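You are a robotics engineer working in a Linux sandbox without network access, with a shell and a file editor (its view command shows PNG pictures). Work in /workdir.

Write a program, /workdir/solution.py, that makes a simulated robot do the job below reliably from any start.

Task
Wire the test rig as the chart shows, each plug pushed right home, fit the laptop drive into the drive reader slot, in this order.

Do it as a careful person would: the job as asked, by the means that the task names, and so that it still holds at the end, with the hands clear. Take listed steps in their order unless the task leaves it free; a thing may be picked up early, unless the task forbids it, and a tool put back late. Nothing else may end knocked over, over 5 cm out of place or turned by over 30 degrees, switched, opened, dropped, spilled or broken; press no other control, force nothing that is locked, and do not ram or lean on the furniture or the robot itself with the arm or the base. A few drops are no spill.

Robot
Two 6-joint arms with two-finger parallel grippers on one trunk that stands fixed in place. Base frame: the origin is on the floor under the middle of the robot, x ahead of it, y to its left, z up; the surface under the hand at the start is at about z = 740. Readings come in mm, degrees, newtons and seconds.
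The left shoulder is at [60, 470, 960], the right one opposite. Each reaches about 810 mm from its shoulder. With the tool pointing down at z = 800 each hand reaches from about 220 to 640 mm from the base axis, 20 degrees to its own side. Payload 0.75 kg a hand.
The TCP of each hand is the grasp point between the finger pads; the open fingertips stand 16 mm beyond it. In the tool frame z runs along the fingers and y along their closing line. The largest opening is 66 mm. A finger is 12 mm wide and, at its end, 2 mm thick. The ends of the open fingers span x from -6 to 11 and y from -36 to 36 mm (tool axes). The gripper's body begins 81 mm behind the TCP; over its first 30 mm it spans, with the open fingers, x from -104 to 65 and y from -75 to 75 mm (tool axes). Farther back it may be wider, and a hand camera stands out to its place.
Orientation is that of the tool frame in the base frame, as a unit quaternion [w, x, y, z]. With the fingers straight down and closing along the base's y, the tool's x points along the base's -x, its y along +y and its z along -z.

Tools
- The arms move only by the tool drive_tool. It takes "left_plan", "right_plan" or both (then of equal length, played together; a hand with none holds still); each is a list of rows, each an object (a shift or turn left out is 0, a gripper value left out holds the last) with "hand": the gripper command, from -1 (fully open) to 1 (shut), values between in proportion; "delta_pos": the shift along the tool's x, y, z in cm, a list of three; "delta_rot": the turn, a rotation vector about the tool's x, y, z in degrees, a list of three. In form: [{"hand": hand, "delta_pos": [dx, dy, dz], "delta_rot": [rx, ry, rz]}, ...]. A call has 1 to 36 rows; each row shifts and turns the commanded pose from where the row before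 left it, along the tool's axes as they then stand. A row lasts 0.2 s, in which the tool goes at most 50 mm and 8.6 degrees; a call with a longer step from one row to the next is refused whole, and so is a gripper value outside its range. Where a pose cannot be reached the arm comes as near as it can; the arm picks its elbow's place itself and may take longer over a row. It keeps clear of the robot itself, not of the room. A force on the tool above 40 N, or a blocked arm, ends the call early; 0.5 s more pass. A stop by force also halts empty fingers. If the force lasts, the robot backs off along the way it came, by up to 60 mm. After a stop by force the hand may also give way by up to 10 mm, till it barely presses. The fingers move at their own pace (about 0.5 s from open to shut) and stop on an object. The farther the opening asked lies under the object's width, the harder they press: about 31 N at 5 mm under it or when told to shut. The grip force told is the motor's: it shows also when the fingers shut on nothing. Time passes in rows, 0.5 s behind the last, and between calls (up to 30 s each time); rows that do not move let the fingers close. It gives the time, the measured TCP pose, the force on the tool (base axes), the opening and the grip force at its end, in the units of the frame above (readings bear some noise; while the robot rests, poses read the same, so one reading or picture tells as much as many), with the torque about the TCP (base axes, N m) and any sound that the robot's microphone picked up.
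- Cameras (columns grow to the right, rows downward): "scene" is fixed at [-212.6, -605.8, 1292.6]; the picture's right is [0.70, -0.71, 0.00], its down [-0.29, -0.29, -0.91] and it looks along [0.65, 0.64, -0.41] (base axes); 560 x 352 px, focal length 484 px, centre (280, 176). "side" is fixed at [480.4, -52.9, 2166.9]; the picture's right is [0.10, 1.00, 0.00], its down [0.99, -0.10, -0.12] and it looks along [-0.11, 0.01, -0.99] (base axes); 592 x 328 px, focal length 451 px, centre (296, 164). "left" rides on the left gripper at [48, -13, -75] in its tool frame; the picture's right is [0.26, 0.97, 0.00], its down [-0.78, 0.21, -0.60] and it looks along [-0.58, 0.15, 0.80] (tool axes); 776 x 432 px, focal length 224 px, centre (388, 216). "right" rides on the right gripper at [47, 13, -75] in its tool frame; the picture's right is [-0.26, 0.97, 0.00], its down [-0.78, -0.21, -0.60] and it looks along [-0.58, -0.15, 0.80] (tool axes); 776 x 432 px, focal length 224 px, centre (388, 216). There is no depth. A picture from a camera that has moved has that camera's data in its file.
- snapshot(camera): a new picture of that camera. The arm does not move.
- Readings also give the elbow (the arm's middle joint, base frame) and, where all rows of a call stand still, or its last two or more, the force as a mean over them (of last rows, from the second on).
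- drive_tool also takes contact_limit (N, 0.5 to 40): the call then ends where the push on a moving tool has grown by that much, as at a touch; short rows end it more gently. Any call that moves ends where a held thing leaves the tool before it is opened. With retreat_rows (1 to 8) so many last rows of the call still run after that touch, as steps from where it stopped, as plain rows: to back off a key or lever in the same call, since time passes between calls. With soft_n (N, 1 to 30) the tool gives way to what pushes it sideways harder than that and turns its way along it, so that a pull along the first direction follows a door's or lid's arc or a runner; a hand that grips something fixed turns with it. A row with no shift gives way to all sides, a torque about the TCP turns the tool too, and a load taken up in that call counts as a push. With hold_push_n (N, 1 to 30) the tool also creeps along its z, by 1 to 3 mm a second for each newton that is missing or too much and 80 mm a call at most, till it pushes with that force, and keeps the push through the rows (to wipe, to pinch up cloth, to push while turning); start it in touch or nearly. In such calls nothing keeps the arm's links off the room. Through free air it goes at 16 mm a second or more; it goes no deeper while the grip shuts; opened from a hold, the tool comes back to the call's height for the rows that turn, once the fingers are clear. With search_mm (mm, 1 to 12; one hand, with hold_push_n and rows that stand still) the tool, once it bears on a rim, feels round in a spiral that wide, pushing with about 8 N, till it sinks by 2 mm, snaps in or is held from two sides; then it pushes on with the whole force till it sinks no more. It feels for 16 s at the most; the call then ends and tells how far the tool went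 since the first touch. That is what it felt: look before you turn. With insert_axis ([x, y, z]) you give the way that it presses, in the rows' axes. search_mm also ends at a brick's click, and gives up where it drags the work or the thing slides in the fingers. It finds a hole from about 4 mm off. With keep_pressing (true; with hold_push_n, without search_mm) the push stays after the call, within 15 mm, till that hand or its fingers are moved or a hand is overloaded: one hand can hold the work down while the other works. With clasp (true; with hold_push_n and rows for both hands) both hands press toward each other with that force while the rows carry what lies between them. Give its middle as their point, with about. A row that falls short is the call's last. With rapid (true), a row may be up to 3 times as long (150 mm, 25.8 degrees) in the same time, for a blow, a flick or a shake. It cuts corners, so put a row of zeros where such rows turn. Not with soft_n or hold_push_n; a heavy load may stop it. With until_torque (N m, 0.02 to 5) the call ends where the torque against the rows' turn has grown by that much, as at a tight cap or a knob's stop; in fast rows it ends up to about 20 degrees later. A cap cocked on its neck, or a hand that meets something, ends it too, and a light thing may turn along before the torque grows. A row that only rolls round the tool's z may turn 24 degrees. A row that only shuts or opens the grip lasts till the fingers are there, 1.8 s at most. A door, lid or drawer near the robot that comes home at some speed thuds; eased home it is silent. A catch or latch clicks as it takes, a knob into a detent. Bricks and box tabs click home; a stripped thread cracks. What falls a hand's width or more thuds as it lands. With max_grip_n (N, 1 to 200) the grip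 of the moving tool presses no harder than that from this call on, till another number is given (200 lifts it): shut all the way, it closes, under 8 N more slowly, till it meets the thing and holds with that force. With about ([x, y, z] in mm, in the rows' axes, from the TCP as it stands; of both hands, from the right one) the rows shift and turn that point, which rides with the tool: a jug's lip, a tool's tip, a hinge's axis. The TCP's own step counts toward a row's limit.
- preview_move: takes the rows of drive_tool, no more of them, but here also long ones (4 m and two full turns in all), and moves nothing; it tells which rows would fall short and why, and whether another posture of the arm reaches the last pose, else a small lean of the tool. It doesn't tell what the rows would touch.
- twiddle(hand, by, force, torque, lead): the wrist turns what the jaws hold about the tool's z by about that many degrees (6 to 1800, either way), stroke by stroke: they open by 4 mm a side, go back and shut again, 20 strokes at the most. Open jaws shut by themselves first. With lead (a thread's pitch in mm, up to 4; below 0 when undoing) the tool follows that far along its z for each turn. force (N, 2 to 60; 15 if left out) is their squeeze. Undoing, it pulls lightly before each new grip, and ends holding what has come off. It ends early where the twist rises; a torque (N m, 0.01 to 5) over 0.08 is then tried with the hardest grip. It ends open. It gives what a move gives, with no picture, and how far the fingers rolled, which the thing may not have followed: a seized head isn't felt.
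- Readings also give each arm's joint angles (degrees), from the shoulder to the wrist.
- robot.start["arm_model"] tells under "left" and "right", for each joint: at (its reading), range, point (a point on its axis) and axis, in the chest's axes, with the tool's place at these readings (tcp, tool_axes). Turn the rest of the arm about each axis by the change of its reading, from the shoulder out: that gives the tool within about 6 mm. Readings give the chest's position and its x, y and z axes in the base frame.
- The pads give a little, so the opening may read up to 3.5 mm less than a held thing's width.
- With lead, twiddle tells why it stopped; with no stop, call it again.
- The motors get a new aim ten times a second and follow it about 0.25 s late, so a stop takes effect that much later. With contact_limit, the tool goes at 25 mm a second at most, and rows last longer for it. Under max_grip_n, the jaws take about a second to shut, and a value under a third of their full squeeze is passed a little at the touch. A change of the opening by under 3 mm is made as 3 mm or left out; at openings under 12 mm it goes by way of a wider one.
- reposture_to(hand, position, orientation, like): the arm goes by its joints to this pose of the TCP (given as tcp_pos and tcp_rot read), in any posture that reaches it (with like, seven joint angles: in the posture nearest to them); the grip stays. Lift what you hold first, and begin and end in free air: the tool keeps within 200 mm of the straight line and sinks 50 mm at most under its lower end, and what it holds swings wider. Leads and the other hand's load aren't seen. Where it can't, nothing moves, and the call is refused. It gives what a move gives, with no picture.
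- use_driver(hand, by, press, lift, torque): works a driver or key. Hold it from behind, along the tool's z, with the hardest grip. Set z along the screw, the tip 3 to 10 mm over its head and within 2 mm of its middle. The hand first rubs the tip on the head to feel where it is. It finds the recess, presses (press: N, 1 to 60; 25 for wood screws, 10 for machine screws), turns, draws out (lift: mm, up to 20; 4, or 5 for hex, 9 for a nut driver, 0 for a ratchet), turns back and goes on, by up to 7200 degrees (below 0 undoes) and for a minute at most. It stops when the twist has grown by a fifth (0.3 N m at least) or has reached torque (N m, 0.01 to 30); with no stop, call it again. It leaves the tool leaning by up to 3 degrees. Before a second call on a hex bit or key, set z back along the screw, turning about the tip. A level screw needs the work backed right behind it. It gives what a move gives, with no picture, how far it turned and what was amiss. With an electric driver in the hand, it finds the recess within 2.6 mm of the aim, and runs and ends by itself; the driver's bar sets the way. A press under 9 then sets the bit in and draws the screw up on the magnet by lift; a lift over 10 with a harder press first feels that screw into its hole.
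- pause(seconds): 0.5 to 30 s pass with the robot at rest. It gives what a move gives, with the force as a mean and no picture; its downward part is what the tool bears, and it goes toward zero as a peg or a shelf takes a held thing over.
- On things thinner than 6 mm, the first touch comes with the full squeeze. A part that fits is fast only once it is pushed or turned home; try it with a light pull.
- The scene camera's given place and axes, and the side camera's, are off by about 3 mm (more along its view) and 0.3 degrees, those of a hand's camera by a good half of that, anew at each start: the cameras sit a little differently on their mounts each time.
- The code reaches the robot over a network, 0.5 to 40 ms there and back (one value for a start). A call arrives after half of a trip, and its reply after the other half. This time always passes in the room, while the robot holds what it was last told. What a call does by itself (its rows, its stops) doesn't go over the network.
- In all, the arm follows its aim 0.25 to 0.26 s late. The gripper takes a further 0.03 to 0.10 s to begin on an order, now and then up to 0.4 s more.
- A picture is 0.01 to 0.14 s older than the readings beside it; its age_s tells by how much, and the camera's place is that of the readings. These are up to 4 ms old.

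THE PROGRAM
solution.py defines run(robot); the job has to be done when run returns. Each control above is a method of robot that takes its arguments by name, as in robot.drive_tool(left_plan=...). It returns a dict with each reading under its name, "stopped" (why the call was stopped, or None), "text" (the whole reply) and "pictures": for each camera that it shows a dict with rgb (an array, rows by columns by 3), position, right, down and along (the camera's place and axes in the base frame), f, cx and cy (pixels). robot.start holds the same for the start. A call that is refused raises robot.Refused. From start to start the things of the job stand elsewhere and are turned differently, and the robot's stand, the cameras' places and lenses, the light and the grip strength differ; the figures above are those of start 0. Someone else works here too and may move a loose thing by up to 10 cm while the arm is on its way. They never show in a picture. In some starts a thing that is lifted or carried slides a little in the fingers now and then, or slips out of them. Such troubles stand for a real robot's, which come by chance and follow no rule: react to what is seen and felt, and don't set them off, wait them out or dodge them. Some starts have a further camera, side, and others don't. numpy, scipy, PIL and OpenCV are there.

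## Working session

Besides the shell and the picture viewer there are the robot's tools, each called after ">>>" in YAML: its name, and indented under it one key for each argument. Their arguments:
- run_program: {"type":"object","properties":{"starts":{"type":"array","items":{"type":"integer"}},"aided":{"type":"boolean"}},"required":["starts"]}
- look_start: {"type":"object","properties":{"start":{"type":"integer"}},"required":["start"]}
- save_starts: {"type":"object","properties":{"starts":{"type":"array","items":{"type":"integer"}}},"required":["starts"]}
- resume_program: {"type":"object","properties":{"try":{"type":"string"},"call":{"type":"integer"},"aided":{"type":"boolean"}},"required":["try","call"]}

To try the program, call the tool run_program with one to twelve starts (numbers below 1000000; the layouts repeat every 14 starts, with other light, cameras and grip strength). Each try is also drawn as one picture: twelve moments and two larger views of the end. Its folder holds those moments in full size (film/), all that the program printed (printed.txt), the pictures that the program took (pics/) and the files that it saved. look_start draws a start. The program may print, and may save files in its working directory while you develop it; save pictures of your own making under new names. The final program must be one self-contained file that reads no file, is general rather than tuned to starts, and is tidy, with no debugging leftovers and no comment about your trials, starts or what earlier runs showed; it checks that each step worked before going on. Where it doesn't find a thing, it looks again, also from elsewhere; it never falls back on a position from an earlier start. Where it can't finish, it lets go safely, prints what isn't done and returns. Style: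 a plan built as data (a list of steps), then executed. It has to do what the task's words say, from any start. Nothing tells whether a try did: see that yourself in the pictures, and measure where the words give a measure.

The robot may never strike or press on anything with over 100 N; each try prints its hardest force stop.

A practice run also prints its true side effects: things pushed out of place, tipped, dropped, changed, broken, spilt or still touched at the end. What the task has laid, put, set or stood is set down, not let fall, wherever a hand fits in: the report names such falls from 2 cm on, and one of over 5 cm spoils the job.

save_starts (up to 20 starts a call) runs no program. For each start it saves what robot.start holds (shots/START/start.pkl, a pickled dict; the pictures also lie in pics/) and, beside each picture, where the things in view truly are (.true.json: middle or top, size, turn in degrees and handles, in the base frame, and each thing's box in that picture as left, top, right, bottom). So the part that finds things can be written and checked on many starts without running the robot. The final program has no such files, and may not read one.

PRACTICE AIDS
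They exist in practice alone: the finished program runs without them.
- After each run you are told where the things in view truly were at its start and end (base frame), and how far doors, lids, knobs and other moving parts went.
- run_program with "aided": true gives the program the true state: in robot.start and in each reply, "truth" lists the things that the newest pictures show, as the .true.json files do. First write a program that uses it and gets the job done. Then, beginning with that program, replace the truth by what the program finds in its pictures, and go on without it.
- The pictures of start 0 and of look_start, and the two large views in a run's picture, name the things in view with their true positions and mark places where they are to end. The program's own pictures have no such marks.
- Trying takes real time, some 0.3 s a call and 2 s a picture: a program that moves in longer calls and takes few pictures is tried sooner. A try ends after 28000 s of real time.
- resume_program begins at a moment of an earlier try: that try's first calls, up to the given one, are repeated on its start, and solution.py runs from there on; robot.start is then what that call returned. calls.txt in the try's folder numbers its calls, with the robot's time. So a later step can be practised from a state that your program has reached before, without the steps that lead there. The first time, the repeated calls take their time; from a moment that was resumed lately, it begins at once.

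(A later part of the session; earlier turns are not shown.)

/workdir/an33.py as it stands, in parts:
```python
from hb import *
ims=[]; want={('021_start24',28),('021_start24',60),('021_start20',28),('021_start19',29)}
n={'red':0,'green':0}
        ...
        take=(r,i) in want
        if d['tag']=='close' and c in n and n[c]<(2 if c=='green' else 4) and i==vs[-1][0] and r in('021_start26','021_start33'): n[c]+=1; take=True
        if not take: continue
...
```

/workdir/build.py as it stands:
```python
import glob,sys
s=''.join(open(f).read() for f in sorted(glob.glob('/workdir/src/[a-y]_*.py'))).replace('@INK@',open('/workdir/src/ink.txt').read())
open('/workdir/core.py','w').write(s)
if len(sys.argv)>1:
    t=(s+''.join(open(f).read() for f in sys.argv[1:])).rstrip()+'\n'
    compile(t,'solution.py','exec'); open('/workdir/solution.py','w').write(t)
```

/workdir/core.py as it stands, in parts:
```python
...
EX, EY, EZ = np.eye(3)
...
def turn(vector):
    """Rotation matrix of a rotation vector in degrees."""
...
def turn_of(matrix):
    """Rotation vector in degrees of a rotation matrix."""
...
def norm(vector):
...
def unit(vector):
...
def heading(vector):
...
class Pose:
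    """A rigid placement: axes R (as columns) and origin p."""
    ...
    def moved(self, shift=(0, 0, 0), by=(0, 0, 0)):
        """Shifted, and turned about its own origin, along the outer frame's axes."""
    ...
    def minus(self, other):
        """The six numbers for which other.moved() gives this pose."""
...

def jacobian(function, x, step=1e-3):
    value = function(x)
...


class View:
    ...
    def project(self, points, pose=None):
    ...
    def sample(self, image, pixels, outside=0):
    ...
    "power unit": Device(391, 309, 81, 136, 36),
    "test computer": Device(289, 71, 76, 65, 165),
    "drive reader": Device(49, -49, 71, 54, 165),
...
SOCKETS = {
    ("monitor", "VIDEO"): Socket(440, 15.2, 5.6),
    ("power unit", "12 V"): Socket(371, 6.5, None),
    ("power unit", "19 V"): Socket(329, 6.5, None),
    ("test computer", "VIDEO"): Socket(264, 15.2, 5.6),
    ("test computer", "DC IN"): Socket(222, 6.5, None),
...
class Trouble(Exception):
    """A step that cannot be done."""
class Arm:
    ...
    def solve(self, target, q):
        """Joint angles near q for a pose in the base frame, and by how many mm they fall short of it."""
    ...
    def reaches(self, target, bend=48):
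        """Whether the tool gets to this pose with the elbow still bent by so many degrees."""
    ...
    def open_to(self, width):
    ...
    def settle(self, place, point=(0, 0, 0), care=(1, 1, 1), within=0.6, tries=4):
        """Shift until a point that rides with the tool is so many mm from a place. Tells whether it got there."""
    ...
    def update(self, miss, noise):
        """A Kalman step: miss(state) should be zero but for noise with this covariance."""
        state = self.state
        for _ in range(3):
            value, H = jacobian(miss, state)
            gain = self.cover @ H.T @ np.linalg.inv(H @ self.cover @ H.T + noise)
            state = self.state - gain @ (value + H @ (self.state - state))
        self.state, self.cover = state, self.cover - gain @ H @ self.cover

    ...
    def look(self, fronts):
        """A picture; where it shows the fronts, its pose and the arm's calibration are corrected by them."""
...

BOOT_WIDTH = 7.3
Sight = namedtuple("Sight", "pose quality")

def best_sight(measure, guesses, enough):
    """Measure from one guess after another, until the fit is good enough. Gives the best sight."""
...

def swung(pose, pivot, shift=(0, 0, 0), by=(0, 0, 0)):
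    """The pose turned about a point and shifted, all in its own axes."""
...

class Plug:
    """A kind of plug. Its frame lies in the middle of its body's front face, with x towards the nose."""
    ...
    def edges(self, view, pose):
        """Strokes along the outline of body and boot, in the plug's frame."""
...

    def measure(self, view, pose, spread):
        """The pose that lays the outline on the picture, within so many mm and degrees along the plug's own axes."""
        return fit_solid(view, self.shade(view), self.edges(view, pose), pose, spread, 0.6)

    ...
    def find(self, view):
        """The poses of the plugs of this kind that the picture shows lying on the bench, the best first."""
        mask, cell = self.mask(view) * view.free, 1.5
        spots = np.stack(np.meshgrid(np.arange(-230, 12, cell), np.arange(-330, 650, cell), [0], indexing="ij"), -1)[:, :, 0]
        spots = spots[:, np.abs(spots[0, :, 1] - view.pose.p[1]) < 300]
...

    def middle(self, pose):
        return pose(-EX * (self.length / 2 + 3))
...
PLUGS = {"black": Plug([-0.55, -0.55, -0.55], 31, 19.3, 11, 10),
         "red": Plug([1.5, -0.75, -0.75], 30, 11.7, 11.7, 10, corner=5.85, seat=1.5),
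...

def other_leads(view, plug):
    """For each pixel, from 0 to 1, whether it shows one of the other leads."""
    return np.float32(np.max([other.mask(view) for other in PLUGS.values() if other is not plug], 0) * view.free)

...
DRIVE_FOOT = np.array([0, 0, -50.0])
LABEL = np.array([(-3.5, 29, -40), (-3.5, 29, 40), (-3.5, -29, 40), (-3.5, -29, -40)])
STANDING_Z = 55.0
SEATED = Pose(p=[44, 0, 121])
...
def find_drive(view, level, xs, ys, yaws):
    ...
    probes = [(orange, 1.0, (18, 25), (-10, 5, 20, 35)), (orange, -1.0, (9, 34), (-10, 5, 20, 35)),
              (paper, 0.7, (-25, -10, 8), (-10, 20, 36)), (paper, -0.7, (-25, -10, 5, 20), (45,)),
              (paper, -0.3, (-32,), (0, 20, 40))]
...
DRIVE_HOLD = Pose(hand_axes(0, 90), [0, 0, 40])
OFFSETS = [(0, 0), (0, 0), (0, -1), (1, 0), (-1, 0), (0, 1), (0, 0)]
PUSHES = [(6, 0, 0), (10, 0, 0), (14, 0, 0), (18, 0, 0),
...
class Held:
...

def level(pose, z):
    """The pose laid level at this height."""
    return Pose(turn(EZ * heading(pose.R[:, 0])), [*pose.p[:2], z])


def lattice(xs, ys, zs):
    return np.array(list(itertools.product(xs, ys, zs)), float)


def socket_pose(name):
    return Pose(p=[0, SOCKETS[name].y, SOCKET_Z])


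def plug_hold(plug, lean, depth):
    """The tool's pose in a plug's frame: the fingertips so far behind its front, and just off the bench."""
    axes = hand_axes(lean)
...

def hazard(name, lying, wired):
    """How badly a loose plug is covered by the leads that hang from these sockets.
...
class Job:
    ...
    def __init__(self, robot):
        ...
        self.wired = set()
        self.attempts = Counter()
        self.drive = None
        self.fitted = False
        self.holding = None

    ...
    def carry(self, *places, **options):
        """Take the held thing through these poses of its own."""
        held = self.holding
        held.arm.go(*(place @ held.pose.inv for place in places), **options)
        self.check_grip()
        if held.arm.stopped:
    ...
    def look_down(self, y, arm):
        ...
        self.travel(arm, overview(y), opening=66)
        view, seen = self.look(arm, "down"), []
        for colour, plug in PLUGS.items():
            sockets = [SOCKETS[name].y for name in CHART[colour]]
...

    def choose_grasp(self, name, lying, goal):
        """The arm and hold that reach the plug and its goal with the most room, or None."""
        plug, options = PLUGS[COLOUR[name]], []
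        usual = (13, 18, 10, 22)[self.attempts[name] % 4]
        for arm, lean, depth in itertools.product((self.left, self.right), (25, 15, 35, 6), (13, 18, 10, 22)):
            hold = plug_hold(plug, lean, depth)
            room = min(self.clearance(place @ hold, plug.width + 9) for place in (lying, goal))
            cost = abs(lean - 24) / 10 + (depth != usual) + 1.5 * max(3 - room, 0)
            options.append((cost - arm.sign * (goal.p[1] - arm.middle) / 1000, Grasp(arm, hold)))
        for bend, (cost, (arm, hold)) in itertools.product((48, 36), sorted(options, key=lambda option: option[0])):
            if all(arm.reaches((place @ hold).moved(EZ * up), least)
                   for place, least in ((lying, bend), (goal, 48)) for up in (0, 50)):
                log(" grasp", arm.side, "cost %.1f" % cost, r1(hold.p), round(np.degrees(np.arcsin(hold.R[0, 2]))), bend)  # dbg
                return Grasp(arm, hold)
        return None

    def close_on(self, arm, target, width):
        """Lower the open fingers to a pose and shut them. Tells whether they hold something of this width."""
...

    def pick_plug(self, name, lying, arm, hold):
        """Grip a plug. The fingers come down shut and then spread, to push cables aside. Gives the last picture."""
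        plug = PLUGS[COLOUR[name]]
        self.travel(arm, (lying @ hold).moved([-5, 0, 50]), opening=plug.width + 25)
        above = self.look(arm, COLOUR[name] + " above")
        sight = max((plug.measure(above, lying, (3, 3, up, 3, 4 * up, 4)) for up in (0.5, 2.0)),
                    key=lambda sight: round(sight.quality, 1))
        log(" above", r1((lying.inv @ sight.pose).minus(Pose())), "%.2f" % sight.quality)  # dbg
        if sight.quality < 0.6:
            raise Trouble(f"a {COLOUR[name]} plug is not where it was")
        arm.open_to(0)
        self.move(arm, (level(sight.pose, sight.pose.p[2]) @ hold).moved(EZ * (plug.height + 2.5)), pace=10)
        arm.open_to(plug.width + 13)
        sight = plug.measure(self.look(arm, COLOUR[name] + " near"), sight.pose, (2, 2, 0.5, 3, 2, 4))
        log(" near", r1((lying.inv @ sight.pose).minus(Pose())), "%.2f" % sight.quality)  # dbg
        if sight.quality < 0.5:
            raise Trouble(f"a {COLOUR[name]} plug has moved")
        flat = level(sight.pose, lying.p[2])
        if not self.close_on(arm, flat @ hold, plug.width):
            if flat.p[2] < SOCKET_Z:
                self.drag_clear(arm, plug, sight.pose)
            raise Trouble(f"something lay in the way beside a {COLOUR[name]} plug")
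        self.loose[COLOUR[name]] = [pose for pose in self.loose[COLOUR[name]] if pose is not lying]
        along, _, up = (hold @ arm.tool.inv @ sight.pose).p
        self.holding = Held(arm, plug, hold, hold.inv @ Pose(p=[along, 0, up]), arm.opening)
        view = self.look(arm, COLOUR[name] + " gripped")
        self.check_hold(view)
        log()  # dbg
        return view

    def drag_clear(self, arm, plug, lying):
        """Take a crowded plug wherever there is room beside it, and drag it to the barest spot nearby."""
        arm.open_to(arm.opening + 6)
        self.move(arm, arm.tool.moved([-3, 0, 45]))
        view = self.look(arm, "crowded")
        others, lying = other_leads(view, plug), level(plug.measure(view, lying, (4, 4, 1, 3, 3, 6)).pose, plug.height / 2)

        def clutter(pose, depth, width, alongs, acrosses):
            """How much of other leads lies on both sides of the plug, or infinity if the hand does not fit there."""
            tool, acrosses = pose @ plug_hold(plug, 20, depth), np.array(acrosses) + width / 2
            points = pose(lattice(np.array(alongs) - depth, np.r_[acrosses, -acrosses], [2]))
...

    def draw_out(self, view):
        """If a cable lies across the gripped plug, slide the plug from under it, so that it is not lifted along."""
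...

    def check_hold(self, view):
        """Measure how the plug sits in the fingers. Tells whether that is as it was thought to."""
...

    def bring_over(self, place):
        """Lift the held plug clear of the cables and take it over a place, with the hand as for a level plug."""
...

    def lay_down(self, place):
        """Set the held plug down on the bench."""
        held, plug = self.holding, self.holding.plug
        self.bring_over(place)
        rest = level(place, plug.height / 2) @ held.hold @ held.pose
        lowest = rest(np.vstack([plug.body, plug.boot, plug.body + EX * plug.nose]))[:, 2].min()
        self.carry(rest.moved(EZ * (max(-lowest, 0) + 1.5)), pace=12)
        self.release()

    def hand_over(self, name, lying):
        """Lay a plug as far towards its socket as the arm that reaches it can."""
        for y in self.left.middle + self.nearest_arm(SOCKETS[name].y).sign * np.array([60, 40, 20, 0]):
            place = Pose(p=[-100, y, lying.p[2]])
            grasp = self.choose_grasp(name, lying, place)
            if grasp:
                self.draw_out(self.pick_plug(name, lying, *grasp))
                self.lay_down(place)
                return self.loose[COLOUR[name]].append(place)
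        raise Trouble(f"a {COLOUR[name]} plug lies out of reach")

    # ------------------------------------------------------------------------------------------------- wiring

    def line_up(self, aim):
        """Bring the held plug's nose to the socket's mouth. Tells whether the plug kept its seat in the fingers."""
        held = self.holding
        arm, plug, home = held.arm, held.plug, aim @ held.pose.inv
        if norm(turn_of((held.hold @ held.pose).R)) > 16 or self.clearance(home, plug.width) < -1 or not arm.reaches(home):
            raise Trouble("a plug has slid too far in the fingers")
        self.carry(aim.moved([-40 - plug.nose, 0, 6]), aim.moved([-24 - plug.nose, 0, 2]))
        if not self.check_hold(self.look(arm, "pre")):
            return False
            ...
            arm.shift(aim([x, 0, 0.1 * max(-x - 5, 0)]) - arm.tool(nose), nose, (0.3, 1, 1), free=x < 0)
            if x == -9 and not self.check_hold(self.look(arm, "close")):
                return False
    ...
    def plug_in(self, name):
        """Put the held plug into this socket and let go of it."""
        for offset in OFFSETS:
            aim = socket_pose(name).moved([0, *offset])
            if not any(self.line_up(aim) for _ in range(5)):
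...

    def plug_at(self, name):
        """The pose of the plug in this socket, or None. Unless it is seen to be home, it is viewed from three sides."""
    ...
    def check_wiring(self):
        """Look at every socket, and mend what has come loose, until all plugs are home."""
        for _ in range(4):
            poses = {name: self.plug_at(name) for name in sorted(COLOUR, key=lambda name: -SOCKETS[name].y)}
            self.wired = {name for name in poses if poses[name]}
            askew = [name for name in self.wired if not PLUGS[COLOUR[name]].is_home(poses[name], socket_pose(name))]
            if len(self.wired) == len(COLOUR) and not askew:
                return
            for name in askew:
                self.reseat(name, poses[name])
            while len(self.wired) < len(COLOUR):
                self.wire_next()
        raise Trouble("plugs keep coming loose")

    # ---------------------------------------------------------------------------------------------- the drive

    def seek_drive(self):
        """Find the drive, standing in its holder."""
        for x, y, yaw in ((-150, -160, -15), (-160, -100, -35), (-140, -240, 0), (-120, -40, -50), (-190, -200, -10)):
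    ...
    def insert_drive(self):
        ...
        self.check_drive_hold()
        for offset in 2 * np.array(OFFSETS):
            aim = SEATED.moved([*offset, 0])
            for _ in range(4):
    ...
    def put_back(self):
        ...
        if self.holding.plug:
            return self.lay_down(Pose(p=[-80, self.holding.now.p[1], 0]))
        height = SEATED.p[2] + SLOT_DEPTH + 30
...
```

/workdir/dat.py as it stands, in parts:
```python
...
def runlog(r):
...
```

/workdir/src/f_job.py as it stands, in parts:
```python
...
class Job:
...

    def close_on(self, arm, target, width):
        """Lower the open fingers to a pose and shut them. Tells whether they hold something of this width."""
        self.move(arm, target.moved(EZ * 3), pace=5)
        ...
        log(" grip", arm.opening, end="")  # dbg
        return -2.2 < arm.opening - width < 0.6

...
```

View /workdir/tmp/f.png

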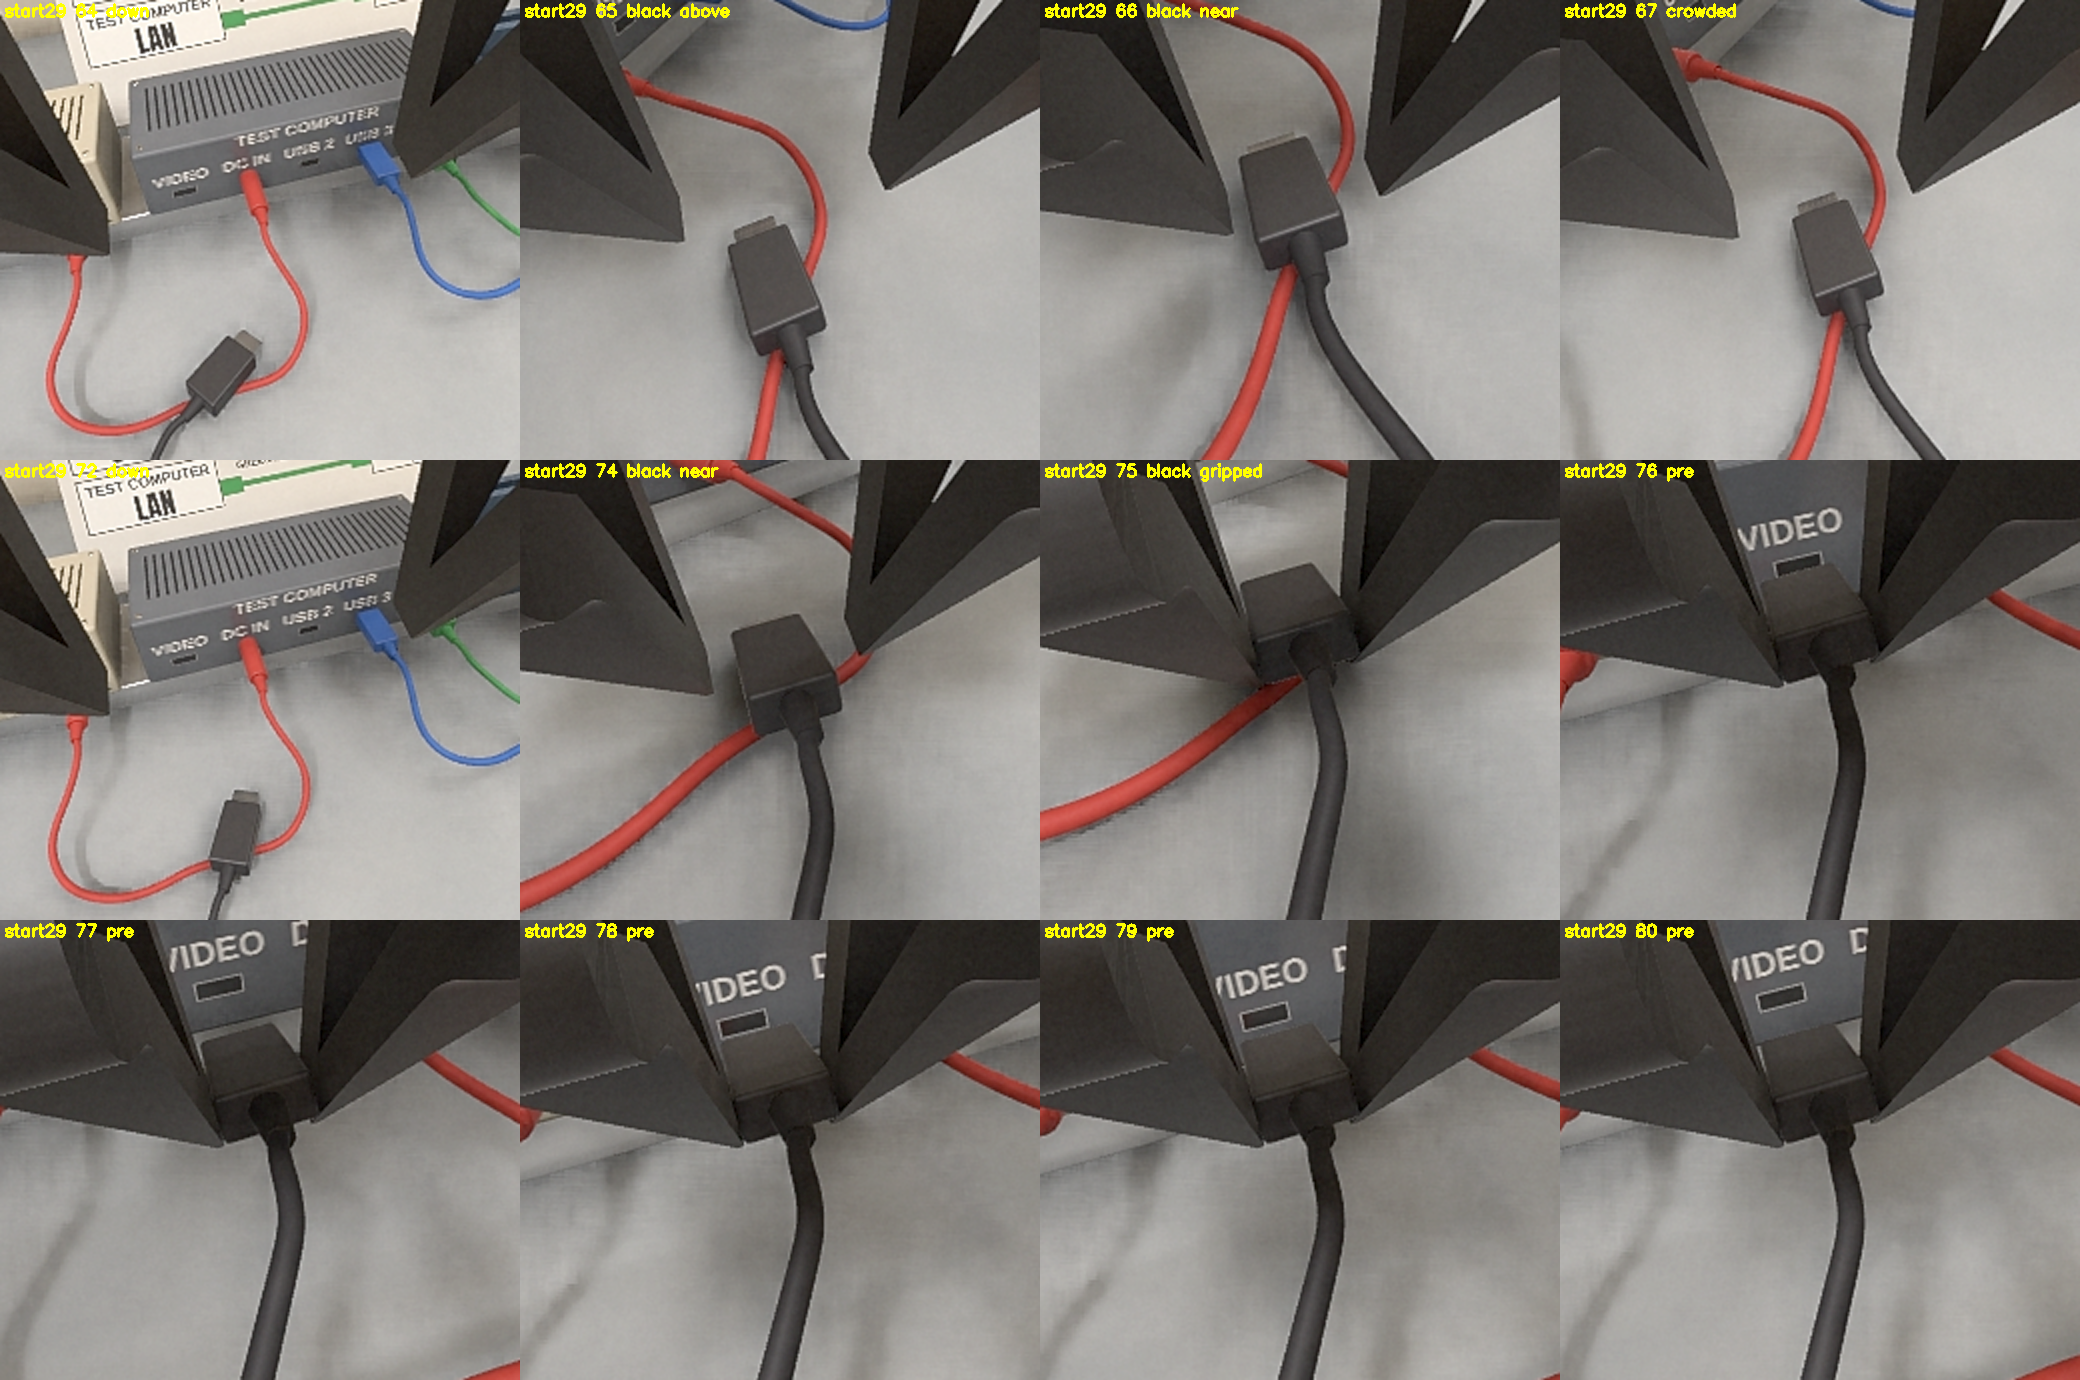

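```bash
cd /workdir && cp src/f_job.py tmp/f_job_v3.py && cp -r src tmp/src_021 && cat > tmp/ed1.py <<'EOF'
import re
def sub(f,a,b,n=1):
    s=open(f).read(); assert s.count(a)>=1,(f,a); assert n!=1 or s.count(a)==1,(f,a,s.count(a)); open(f,'w').write(s.replace(a,b))
def between(f,a,b,new):
    s=open(f).read(); i=s.index(a); j=s.index(b,i); open(f,'w').write(s[:i]+new+s[j:])
EOF
cat > tmp/ed2.py <<'EOF'
exec(open('tmp/ed1.py').read())
A,C,D,E,F=('src/'+n for n in('a_base.py','c_arm.py','d_plug.py','e_drive.py','f_job.py'))
sub(E,"LABEL = np.array([(-3.5, 29, -40), (-3.5, 29, 40), (-3.5, -29, 40), (-3.5, -29, -40)])",
      "LABEL = np.array([(-3.5, 29, -42.5), (-3.5, 29, 42.5), (-3.5, -29, 42.5), (-3.5, -29, -42.5)])")
sub(E,"(-25, -10, 5, 20), (45,))","(-25, -10, 5, 20), (46,))")
sub(C,'''        state = self.state
        for _ in range(3):
''','''        state = self.state
        value, H = jacobian(miss, state)
        if value @ np.linalg.solve(H @ self.cover @ H.T + noise, value) > 16:  # a joint has shifted in its backlash
            self.cover[:6, :6] += 0.5 ** 2 * np.eye(6)
        for _ in range(3):
''')
# geometry helpers move to the top
between(F,"def level(pose, z):","def socket_pose","")
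sub(A,"def jacobian(",'''def level(pose, z):
    """The pose laid level at this height."""
    return Pose(turn(EZ * heading(pose.R[:, 0])), [*pose.p[:2], z])


def swung(pose, pivot, shift=(0, 0, 0), by=(0, 0, 0)):
    """The pose turned about a point and shifted, all in its own axes."""
    return pose @ Pose(turn(by), np.add(pivot, shift)) @ Pose(p=-np.asarray(pivot, float))


def lattice(xs, ys, zs):
    return np.array(list(itertools.product(xs, ys, zs)), float)


def jacobian(''')
between(D,"def swung(","class Plug:","")
sub(D,"BOOT_WIDTH = 7.3\n","BOOT_WIDTH, CABLE_WIDTH = 7.3, 4.5\n")
sub(D,'''    def measure(self, view, pose, spread):''','''    def measure(self, view, pose, spread, least_seen=0.6):''')
sub(D,"self.edges(view, pose), pose, spread, 0.6)","self.edges(view, pose), pose, spread, least_seen)")
sub(D,"np.arange(-230, 12, cell)","np.arange(-190, 12, cell)")
sub(D,'''    def middle(self, pose):''','''    def handles(self, view, pose):
        """Where the lead can be gripped, from this plug's body back along its cable: level poses and widths."""
        found = [(pose @ Pose(p=-EX * depth), self.width) for depth in (5, 14, 23)]
        found.append((pose @ Pose(p=-EX * (self.length + 6)), BOOT_WIDTH))
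        here, mask = pose @ Pose(p=-EX * (self.length + 10)), self.mask(view)
        ahead = lattice(range(-12, -2, 2), (-1, 0, 1), [3 - self.height / 2])
        for _ in range(10):
            ways = [here @ Pose(turn(EZ * angle)) for angle in sorted(range(-42, 43, 6), key=abs)]
            shares = [view.sample(mask, view.project(way(ahead))).mean() for way in ways]
            if max(shares) < 0.4:
                break
            here = ways[np.argmax(shares)] @ Pose(p=-EX * 7)
            found.append((here, CABLE_WIDTH))
        return found

    def resting(self, pose):
        """A measured pose without its roll, and down on the bench unless it is seen well above it."""
        pitch = np.clip(-np.degrees(np.arcsin(pose.R[2, 0])), -15, 15)
        pose = level(pose, pose.p[2]) @ Pose(turn(EY * pitch))
        return pose.moved(-EZ * min(pose(self.body)[:, 2].min(), 1.5))

    def middle(self, pose):''')
sub(D,'''def other_leads(view, plug):
    """For each pixel, from 0 to 1, whether it shows one of the other leads."""
    return np.float32(np.max([other.mask(view) for other in PLUGS.values() if other is not plug], 0) * view.free)''',
'''def other_leads(view, *plugs):
    """For each pixel, from 0 to 1, whether it shows a lead other than those of these plugs."""
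    return np.float32(np.max([other.mask(view) for other in PLUGS.values() if other not in plugs], 0) * view.free)''')

sub(F,"OFFSETS = [(0, 0), (0, 0), (0, -1), (1, 0), (-1, 0), (0, 1), (0, 0)]",
      "PLUG_OFFSETS = [(0, 0, 0), (0, 0, 0), (0, 0, -1.4), (0, 0, 1.2), (0, 1, -0.7), (0, -1, -0.7)]\n"
      "DRIVE_OFFSETS = [(0, 0, 0), (0, 0, 0), (-1.5, 0, 0), (1.5, 0, 0), (0, -2, 0), (0, 2, 0), (0, 0, 0)]")
sub(F,'''        for offset in OFFSETS:
            aim = socket_pose(name).moved([0, *offset])''','''        for offset in PLUG_OFFSETS:
            aim = socket_pose(name).moved(offset)''')
sub(F,'''        for offset in 2 * np.array(OFFSETS):
            aim = SEATED.moved([*offset, 0])''','''        for offset in DRIVE_OFFSETS:
            aim = SEATED.moved(offset)''')
sub(F,'''def hazard(''','''def trailing(pose, handle, shift):
    """Where a plug ends up when its cable is taken at a point and towed by this shift."""
    length, front = norm(pose.p - handle), pose.p
    for point in np.linspace(handle, handle + shift, 8):
        front = point + length * unit(front - point)
    return Pose(turn(EZ * heading(front - handle - shift)), front)


def hazard(''')
sub(F,'''        self.attempts = Counter()
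''','''        self.attempts = Counter()
        self.missed = {}
        self.bench = None
''')
sub(F,'''        view, seen = self.look(arm, "down"), []
''','''        self.bench = view = self.look(arm, "down")
        seen = []
''')
between(F,"    def choose_grasp(","    def close_on(",'''    def choose_grasp(self, name, lying, goal):
        """The arm and hold that reach the plug and its goal with the most room, or None."""
        plug, options = PLUGS[COLOUR[name]], []
        for arm, lean, depth in itertools.product((self.left, self.right), (25, 15, 35, 6), (13, 10, 17)):
            hold = plug_hold(plug, lean, depth)
            room = min(self.clearance(place @ hold, plug.width + 9) for place in (lying, goal))
            cost = abs(lean - 24) / 10 + abs(depth - 13) / 4 + 1.5 * max(3 - room, 0)
            if room > -1:
                options.append((cost - arm.sign * (goal.p[1] - arm.middle) / 1000, Grasp(arm, hold)))
        for bend, (cost, (arm, hold)) in itertools.product((48, 36), sorted(options, key=lambda option: option[0])):
            if all(arm.reaches((place @ hold).moved(EZ * up), least)
                   for place, least in ((lying, bend), (goal, 48)) for up in (0, 50)):
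                log(" grasp", arm.side, "cost %.1f" % cost, r1(hold.p), round(np.degrees(np.arcsin(hold.R[0, 2]))), bend)  # dbg
                return Grasp(arm, hold)
        return None

''')
between(F,"    def pick_plug(","    def draw_out(",'''    def pick_plug(self, name, lying, arm, hold):
        """Grip a plug. The fingers come down shut and then spread, to push cables aside."""
        plug = PLUGS[COLOUR[name]]

        def grip_pose(seen):
            """The tool's pose for the plug, tilted as that is if there is room."""
            tools = plug.resting(seen) @ hold, level(seen, lying.p[2]) @ hold
            return max(tools, key=lambda tool: min(self.clearance(tool, plug.width + 9), 2))

        self.missed[name] = lying
        self.travel(arm, (lying @ hold).moved([-5, 0, 50]), opening=plug.width + 25)
        above = self.look(arm, COLOUR[name] + " above")
        sight = max((plug.measure(above, lying, (3, 3, up, 3, 4 * up, 4)) for up in (0.5, 2.0)),
                    key=lambda sight: round(sight.quality, 1))
        log(" above", r1((lying.inv @ sight.pose).minus(Pose())), "%.2f" % sight.quality)  # dbg
        if sight.quality < 0.6:
            raise Trouble(f"a {COLOUR[name]} plug is not where it was")
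        arm.open_to(0)
        self.move(arm, grip_pose(sight.pose).moved(EZ * (plug.height + 3)), pace=10)
        arm.open_to(plug.width + 13)
        sight = plug.measure(self.look(arm, COLOUR[name] + " near"), sight.pose, (2, 2, 0.5, 3, 2, 4))
        log(" near", r1((lying.inv @ sight.pose).minus(Pose())), "%.2f" % sight.quality)  # dbg
        if sight.quality < 0.5:
            raise Trouble(f"a {COLOUR[name]} plug has moved")
        if not self.close_on(arm, grip_pose(sight.pose), plug.width):
            raise Trouble(f"something lay in the way beside a {COLOUR[name]} plug")
        del self.missed[name]
        self.loose[COLOUR[name]] = [pose for pose in self.loose[COLOUR[name]] if norm(pose.p - lying.p) > 10]
        along, _, up, _, pitch, _ = (hold @ arm.tool.inv @ sight.pose).minus(Pose())
        self.holding = Held(arm, plug, hold, hold.inv @ Pose(turn(EY * pitch), [along, 0, up]), arm.opening)
        log()  # dbg

    def crowding(self, plug, others, place):
        """How bad a place on the bench is for taking a plug from."""
        around = place(lattice(range(-45, 12, 3), np.linspace(-1, 1, 15) * (plug.width / 2 + 12), [-2]))
        room = self.clearance(place @ plug_hold(plug, 20, 13), plug.width + 13)
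        return (5 * self.bench.sample(others, self.bench.project(around)).mean() + max(6 - room, 0) / 6
                + (heading(place.R[:, 0]) / 130) ** 2 + max(abs(place.p[0] + 80) - 45, 0) / 30)

    def barest(self, plug, ys):
        """The best place to lay a plug at one of these y."""
        places = [Pose(p=[x, y, plug.height / 2]) for y in ys for x in (-85, -70, -100, -55, -115)]
        return min(places, key=partial(self.crowding, plug, other_leads(self.bench, plug)))

    def tows(self, name, lying):
        """The ways to tow a plug elsewhere, the best first: where its lead is gripped, its width there, the shift."""
        plug, view, options = PLUGS[COLOUR[name]], self.bench, []
        others, chance = other_leads(view, plug), np.random.default_rng(self.attempts[name])
        for handle, width in plug.handles(view, lying):
            beside = handle(lattice(range(-8, 9, 2), np.outer((-1, 1), width / 2 + np.arange(1, 8, 2)).flat, [-2]))
            cost = (4 * view.sample(others, view.project(beside)).mean() + norm(handle.p - lying.p) / 300
                    + 0.15 * chance.random())
            for way, far in itertools.product(range(0, 360, 30), (30, 55)):
                shift = turn(EZ * way) @ EX * far
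                place = lying.moved(shift) if width == plug.width else trailing(lying, handle.p, shift)
                pulled = width == plug.width or shift @ (lying.p - handle.p) < 0
                if pulled and norm(place.p - lying.p) > 20 and -165 < (handle.p + shift)[0] < -20:
                    options.append((cost + self.crowding(plug, others, place) + far / 500, handle, width, shift))
        return [option[1:] for option in sorted(options, key=lambda option: option[0])]

    def tow_clear(self, name, lying):
        """Take a crowded plug's lead wherever the fingers fit beside it, and tow the plug to a barer spot."""
        plug = PLUGS[COLOUR[name]]
        self.missed.pop(name, None)
        for (handle, width, shift), way, lean in itertools.product(self.tows(name, lying), (0, 180), (8, 22)):
            tool = handle @ Pose(turn(EZ * way)) @ plug_hold(plug, lean, 0)
            arm, ends = self.nearest_arm(handle.p[1]), (tool, tool.moved(shift))
            if abs(heading(-tool.R[:, 0])) < 100 and all(self.clearance(end, width + 8) > 2 for end in ends) \\
                    and all(arm.reaches(end, 36) for end in ends):
                break
        else:
            raise Trouble(f"a {COLOUR[name]} plug lies out of reach")
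        log(" tow", arm.side, r1(handle.p[:2]), width, way, lean, r1(shift))  # dbg
        self.travel(arm, tool.moved(EZ * (plug.height + 5)), opening=0)
        arm.open_to(width + 8)
        self.look(arm, "tow")
        arm.settle(tool.p + EZ * (plug.height + 5), care=(1, 1, 0.3))
        if self.close_on(arm, tool, width):
            self.move(arm, arm.tool.moved(shift + EZ), pace=8)
        arm.open_to(width + 8)
        self.move(arm, arm.tool.moved(EZ * 25), pace=8)
        log()  # dbg

''')
sub(F,'''    def draw_out(self, view):''','''    def draw_out(self):''')
sub(F,'''        held = self.holding
        plug, others = held.plug, other_leads(view, held.plug)
''','''        held, plug = self.holding, self.holding.plug
        view = self.look(held.arm, "gripped")
        others = other_leads(view, plug)
''')
between(F,"    def check_hold(","    def bring_over(",'''    def check_hold(self, tag):
        """Measure how the plug sits in the fingers. Tells whether that is as it was thought to."""
        self.check_grip()
        held, expected, view = self.holding, self.holding.now, self.look(self.holding.arm, tag)
        view.free &= cv2.dilate(other_leads(view, held.plug, PLUGS["black"]), np.ones((3, 3))) < 0.5
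        measure = partial(held.plug.measure, view, spread=(3, 0.4, 2, 0.7, 8, 0.7), least_seen=0.4)
        sight = measure(expected)
        if sight.quality < 0.8:
            meant = held.arm.tool @ held.hold.inv
            slid = best_sight(measure, (swung(meant, held.hold(EZ * 10), EX * along, EY * pitch)
                                        for along in (0, 8, -8) for pitch in (0, -18, 15, -36)), 0.95)
            log("  first %.2f wide %.2f" % (sight.quality, slid.quality), end="")  # dbg
            sight = slid if slid.quality > sight.quality + 0.12 else sight
        pose = sight.pose.moved(0.6 * unit(sight.pose.p - view.pose.p))
        change = pose.minus(expected)
        log("  hold %.2f" % sight.quality, r1((expected.inv @ pose).minus(Pose())), "" if view.located else "NL", end="")  # dbg
        if sight.quality > 0.6:
            held.pose = held.arm.tool.inv @ pose
        if not (sight.quality > 0.6 and norm(change[:3]) < 2 and norm(change[3:]) < 3): log(" SLID", end="")  # dbg
        return sight.quality > 0.6 and norm(change[:3]) < 2 and norm(change[3:]) < 3

''')
between(F,"    def lay_down(","    # ------------------------------------------------------------------------------------------------- wiring",'''    def lay_down(self, place):
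        """Set the held plug down on the bench."""
        held = self.holding
        self.bring_over(place)
        self.carry(place.moved(EZ) @ held.hold @ held.pose, pace=12)
        self.release()

    def hand_over(self, name, lying):
        """Lay a plug as far towards its socket as the arm that reaches it can. Tells whether there is such an arm."""
        arm, towards = self.nearest_arm(lying.p[1]), self.nearest_arm(SOCKETS[name].y).sign
        if arm.sign == towards or not self.choose_grasp(name, lying, lying):
            return False
        self.look_down(arm.middle, arm)
        for past in (60, 40, 20, 0):
            place = self.barest(PLUGS[COLOUR[name]], arm.middle + towards * np.array([past, past - 12]))
            grasp = self.choose_grasp(name, lying, place)
            if grasp:
                log(" hand over", r1(place.p))  # dbg
                self.pick_plug(name, lying, *grasp)
                self.draw_out()
                self.lay_down(place)
                self.loose[COLOUR[name]].append(place)
                return True
        return False

''')
sub(F,'''        if norm(turn_of((held.hold @ held.pose).R)) > 16 or self.clearance(home, plug.width) < -1 or not arm.reaches(home):
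''','''        pitch = turn_of((held.hold @ held.pose).R)[1]
        if not -32 < pitch < 17 or self.clearance(home, plug.width) < -1 or not arm.reaches(home, 40):
''')
sub(F,'self.check_hold(self.look(arm, "pre"))','self.check_hold("pre")')
sub(F,'self.check_hold(self.look(arm, "close"))','self.check_hold("close")')
between(F,"        for _ in range(3):\n            name, lying = self.seek_plug()","    def plug_at(",'''        for _ in range(4):
            name, lying = self.seek_plug()
            log("==", COLOUR[name], SOCKETS[name].y, r1(lying.p[:2]), round(heading(lying.R[:, 0])), "t=%d" % self.robot.t, "hazard", r1(self.cost), "view", len(LOG["views"]) - 1)  # dbg
            self.attempts[name] += 1
            if name in self.missed and norm(self.missed[name].p - lying.p) < 20:
                self.tow_clear(name, lying)
            elif grasp := self.choose_grasp(name, lying, socket_pose(name)):
                self.pick_plug(name, lying, *grasp)
                self.draw_out()
                self.bring_over(socket_pose(name).moved(-EX * 65))
                return self.plug_in(name)
            elif not self.hand_over(name, lying):
                self.tow_clear(name, lying)
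        raise Trouble(f"no arm gets a {COLOUR[name]} plug to its socket")

''')
sub(F,'''            return self.lay_down(Pose(p=[-80, self.holding.now.p[1], 0]))''',
'''            ys = self.holding.now.p[1] + self.holding.arm.sign * np.array([0, 15, 30])
            return self.lay_down(self.barest(self.holding.plug, ys))''')
EOF
python tmp/ed2.py && python build.py src/y_dbg.txt && python -c "import solution" && cat > an38.py <<'EOF'
from dat import *
import core,time
core.log=print; core.r1=lambda v,n=1:np.round(v,n).tolist()
class R: pass
ims=[]
for r,i,name,wired in (('021_start24',64,('test computer','LAN'),[0,-96,222,264,329,440]),('021_start29',64,('test computer','VIDEO'),[0,-96,96,138,222,329,440]),('021_start24',25,('test computer','LAN'),[0,-96]),('021_start26',53,('test computer','DC IN'),[0,-96,96,138,329])):
    L=runlog(r); rb=R(); rb.start=L['start']; job=Job(rb); V=L['views']
    for d in V[:i+1]:
        if 'state' in d: getattr(job,d['side']).state=d['state']
    job.wired={n for n in COLOUR if SOCKETS[n].y in wired}; job.bench=v=mkview(V[i]); p=PLUGS[COLOUR[name]]
    lying=[level(x,p.height/2) for x in p.find(v) if all(norm(v.project(p.middle(x))-v.project(p.middle(socket_pose(n))))>14 for n in job.wired)][0]
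    t=time.time(); T=job.tows(name,lying); print(r,i,lying.p,heading(lying.R[:,0]),len(T),time.time()-t,job.choose_grasp(name,lying,socket_pose(name)) is not None)
    def stop(arm,target,**k): raise KeyError(target)
    job.travel=stop
    try: job.tow_clear(name,lying)
    except KeyError as e: tool=e.args[0]
    print(time.time()-t)
    c=v.project(lying([-30,0,0])).astype(int); k=4; x0,y0=c-[70,70]
    im=cv2.warpAffine(v.rgb,np.float32([[k,0,-k*x0],[0,k,-k*y0]]),(k*140,k*140),flags=cv2.INTER_CUBIC).clip(0,255).astype('u1')
    P=lambda q:tuple(np.round((v.project(q)-[x0,y0])*k).astype(int).tolist())
    for h,w in p.handles(v,lying): cv2.line(im,P(h([0,w/2+3,-2])),P(h([0,-w/2-3,-2])),(255,255,0),1)
    tip=tool([3.8,0,15.6]); h,w,sh=min(T,key=lambda o:norm((o[0].p-tip)[:2]).__round__(1))
    cv2.arrowedLine(im,P(h.p),P(h.p+sh),(255,0,255),2)
    ims.append(im[::-1,::-1])
save('tmp/f.png',grid(ims,4))
EOF
python an38.py
```

```text
021_start24 64 [ -7.13 -39.41   6.5 ] -59.17241495062669 134 0.16326045989990234 False
 tow right [-51.3, 15.3] 4.5 0 8 [-27.5, 47.6, 0.0]
0.3444185256958008
 grasp right cost 0.1 [-16.1, 0.0, 13.5] 25 36
021_start29 64 [-90.46 248.95   5.5 ] -55.2149441370187 120 0.14745569229125977 True
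 tow right [-103.6, 267.8] 19.3 0 8 [30.0, 0.0, 0.0]
0.4394383430480957
 grasp right cost 0.0 [-16.1, 0.0, 12.5] 25 48
021_start24 25 [-99.77  44.21   6.5 ] 48.57938325528782 113 0.14413046836853027 True
 tow right [-109.0, 33.7] 14.4 0 8 [30.0, 0.0, 0.0]
0.3138766288757324
 grasp left cost 0.1 [-16.1, 0.0, 13.2] 25 48
021_start26 53 [-66.54 240.39   5.85] -35.1389978701136 132 0.1278085708618164 True
 tow left [-96.0, 261.1] 7.3 0 8 [-30.0, 0.0, 0.0]
0.3125326633453369
```

View /workdir/tmp/f.png

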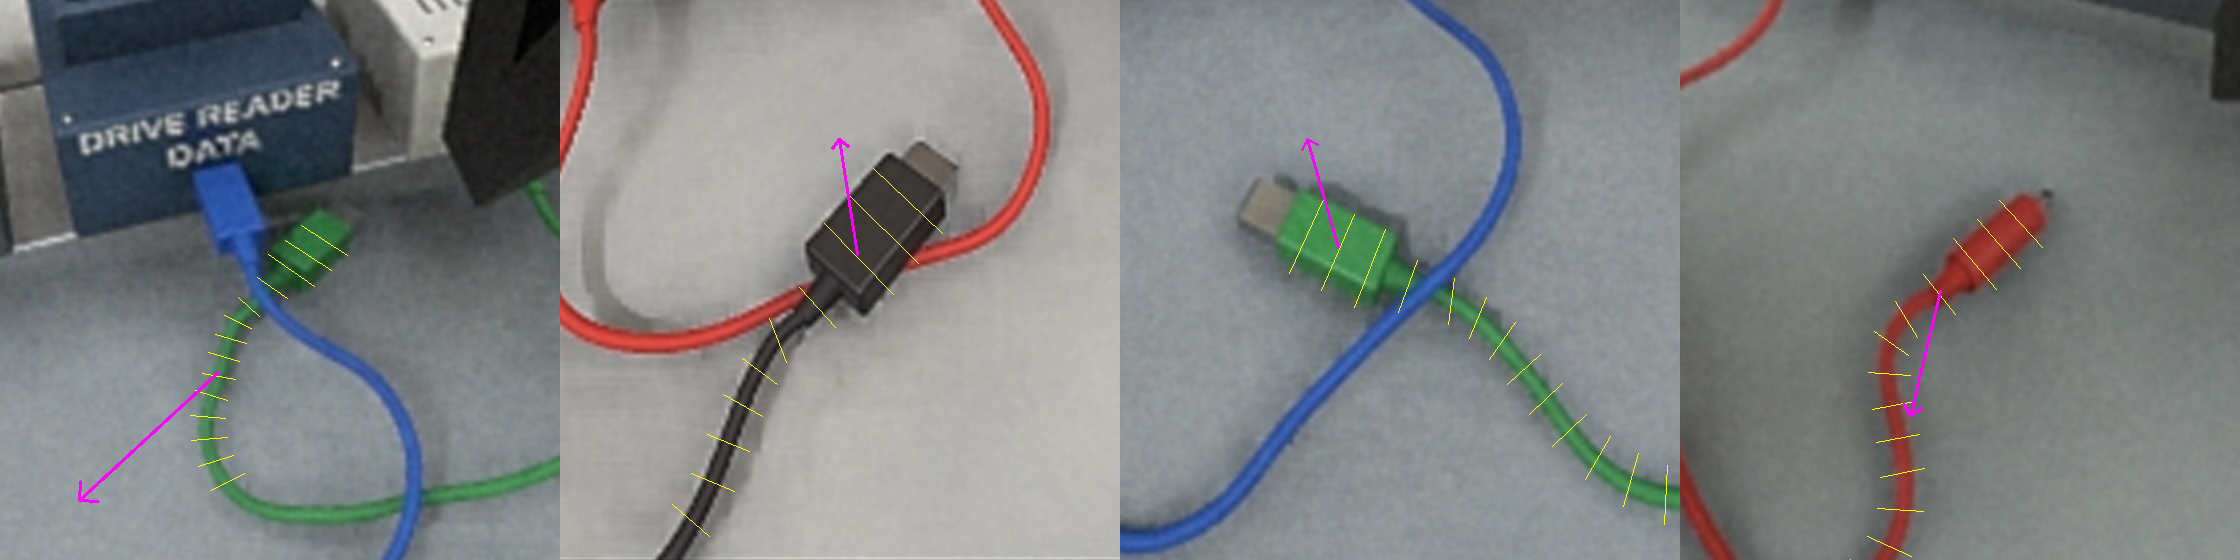

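```bash
cd /workdir && cat > tmp/ed3.py <<'EOF'
exec(open('tmp/ed1.py').read())
F='src/f_job.py'
sub(F,'''            cost = (4 * view.sample(others, view.project(beside)).mean() + norm(handle.p - lying.p) / 300
                    + 0.15 * chance.random())''','''            cost = (12 * view.sample(others, view.project(beside)).mean() + norm(handle.p - lying.p) / 300
                    + 0.2 * (width == plug.width) + 0.2 * chance.random())''')
sub(F,'''    def close_on(self, arm, target, width):
        """Lower the open fingers to a pose and shut them. Tells whether they hold something of this width."""''',
'''    def close_on(self, arm, target, least, most):
        """Lower the open fingers to a pose and shut them. Tells whether they hold something of a width in this range."""''')
sub(F,"return -2.2 < arm.opening - width < 0.6","return least < arm.opening < most")
sub(F,"grip_pose(sight.pose), plug.width):","grip_pose(sight.pose), plug.width - 2.2, plug.width + 0.6):")
sub(F,"if self.close_on(arm, tool, width):","if self.close_on(arm, tool, 1.5, width + 3):")
EOF
python tmp/ed3.py; cat > src/t_resume.txt <<'EOF'

_plan=make_plan
def make_plan(job):
    def pre():
        job.wired={n for n in sorted(COLOUR,key=lambda n:-SOCKETS[n].y) if job.plug_at(n)}
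        log('prewired',sorted(SOCKETS[n].y for n in job.wired))
    p=_plan(job); return p[:1]+[Step('pre',pre,1,True)]+p[1:]
EOF
python build.py src/y_dbg.txt src/t_resume.txt && python -c "import solution" && python -c "
from tools import *
V=runlog('021_start24')['views']; print(V[63]['call'],V[64]['call'])
V=runlog('021_start29')['views']; print(V[63]['call'],V[64]['call'])"; sed -n 266,274p runs/021_start24/calls.txt | cut -c1-150
```

```text
273 275
266 280
266 428.0 s drive_tool
267 430.6 s drive_tool
268 431.9 s drive_tool
269 433.8 s drive_tool
270 436.0 s drive_tool
271 436.0 s snapshot
272 438.4 s drive_tool
273 438.4 s snapshot
274 441.2 s drive_tool
```

>>> resume_program:
  try: "021_start24"
  call: 275

```text
start 24: the program ran to its end; ended at 850 s after 250 calls; force stops 2, the hardest at 40 N; side effects: none; picture: runs/022_start24/film.png
truly, at the start (base frame, mm): black video lead middle [384.0, 248.0, 743.0]; black plug middle [469.0, 267.0, 745.0], turned -109.0 degrees; black plug middle [440.0, 180.0, 745.0], turned -109.0 degrees; red power lead middle [328.0, 79.0, 743.0]; red plug middle [396.0, 135.0, 746.0], turned -83.0 degrees; red plug middle [408.0, 43.0, 746.0], turned -83.0 degrees; blue usb lead middle [395.0, -40.0, 743.0]; blue plug middle [473.0, 1.0, 745.0], turned -93.0 degrees; blue plug middle [467.0, -90.0, 745.0], turned -93.0 degrees; green network lead middle [297.0, -183.0, 742.0]; green plug middle [380.0, -150.0, 746.0], turned -99.0 degrees; green plug middle [365.0, -241.0, 746.0], turned -99.0 degrees; laptop drive middle [437.0, -380.0, 795.0], turned -97.0 degrees; drive reader slot top [541.0, -195.0, 811.0], turned -90.0 degrees; drive holder middle [437.0, -380.0, 753.0], turned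 -97.0 degrees; battery shell middle [346.0, -545.0, 747.0], turned -2.0 degrees
truly, at the end (base frame, mm): black video lead middle [416.0, 156.0, 770.0]; black plug middle [482.0, 245.0, 778.0], turned -90.0 degrees; black plug middle [482.0, 69.0, 778.0], turned -90.0 degrees; red power lead middle [410.0, 80.0, 768.0]; red plug middle [484.0, 134.0, 778.0], turned -90.0 degrees; red plug middle [484.0, 27.0, 778.0], turned -90.0 degrees; blue usb lead middle [420.0, -131.0, 759.0]; blue plug middle [484.0, -57.0, 778.0], turned -90.0 degrees; blue plug middle [482.0, -195.0, 777.0], turned -91.0 degrees; green network lead middle [420.0, -201.0, 761.0]; green plug middle [484.0, -101.0, 777.0], turned -85.0 degrees; green plug middle [486.0, -290.0, 778.0], turned -92.0 degrees; laptop drive middle [541.0, -195.0, 861.0], turned -91.0 degrees; drive reader slot top [541.0, -195.0, 811.0], turned -90.0 degrees; drive holder middle [437.0, -380.0, 753.0], turned -97.0 degrees; battery shell middle [346.0, -545.0, 747.0], turned -2.0 degrees
```

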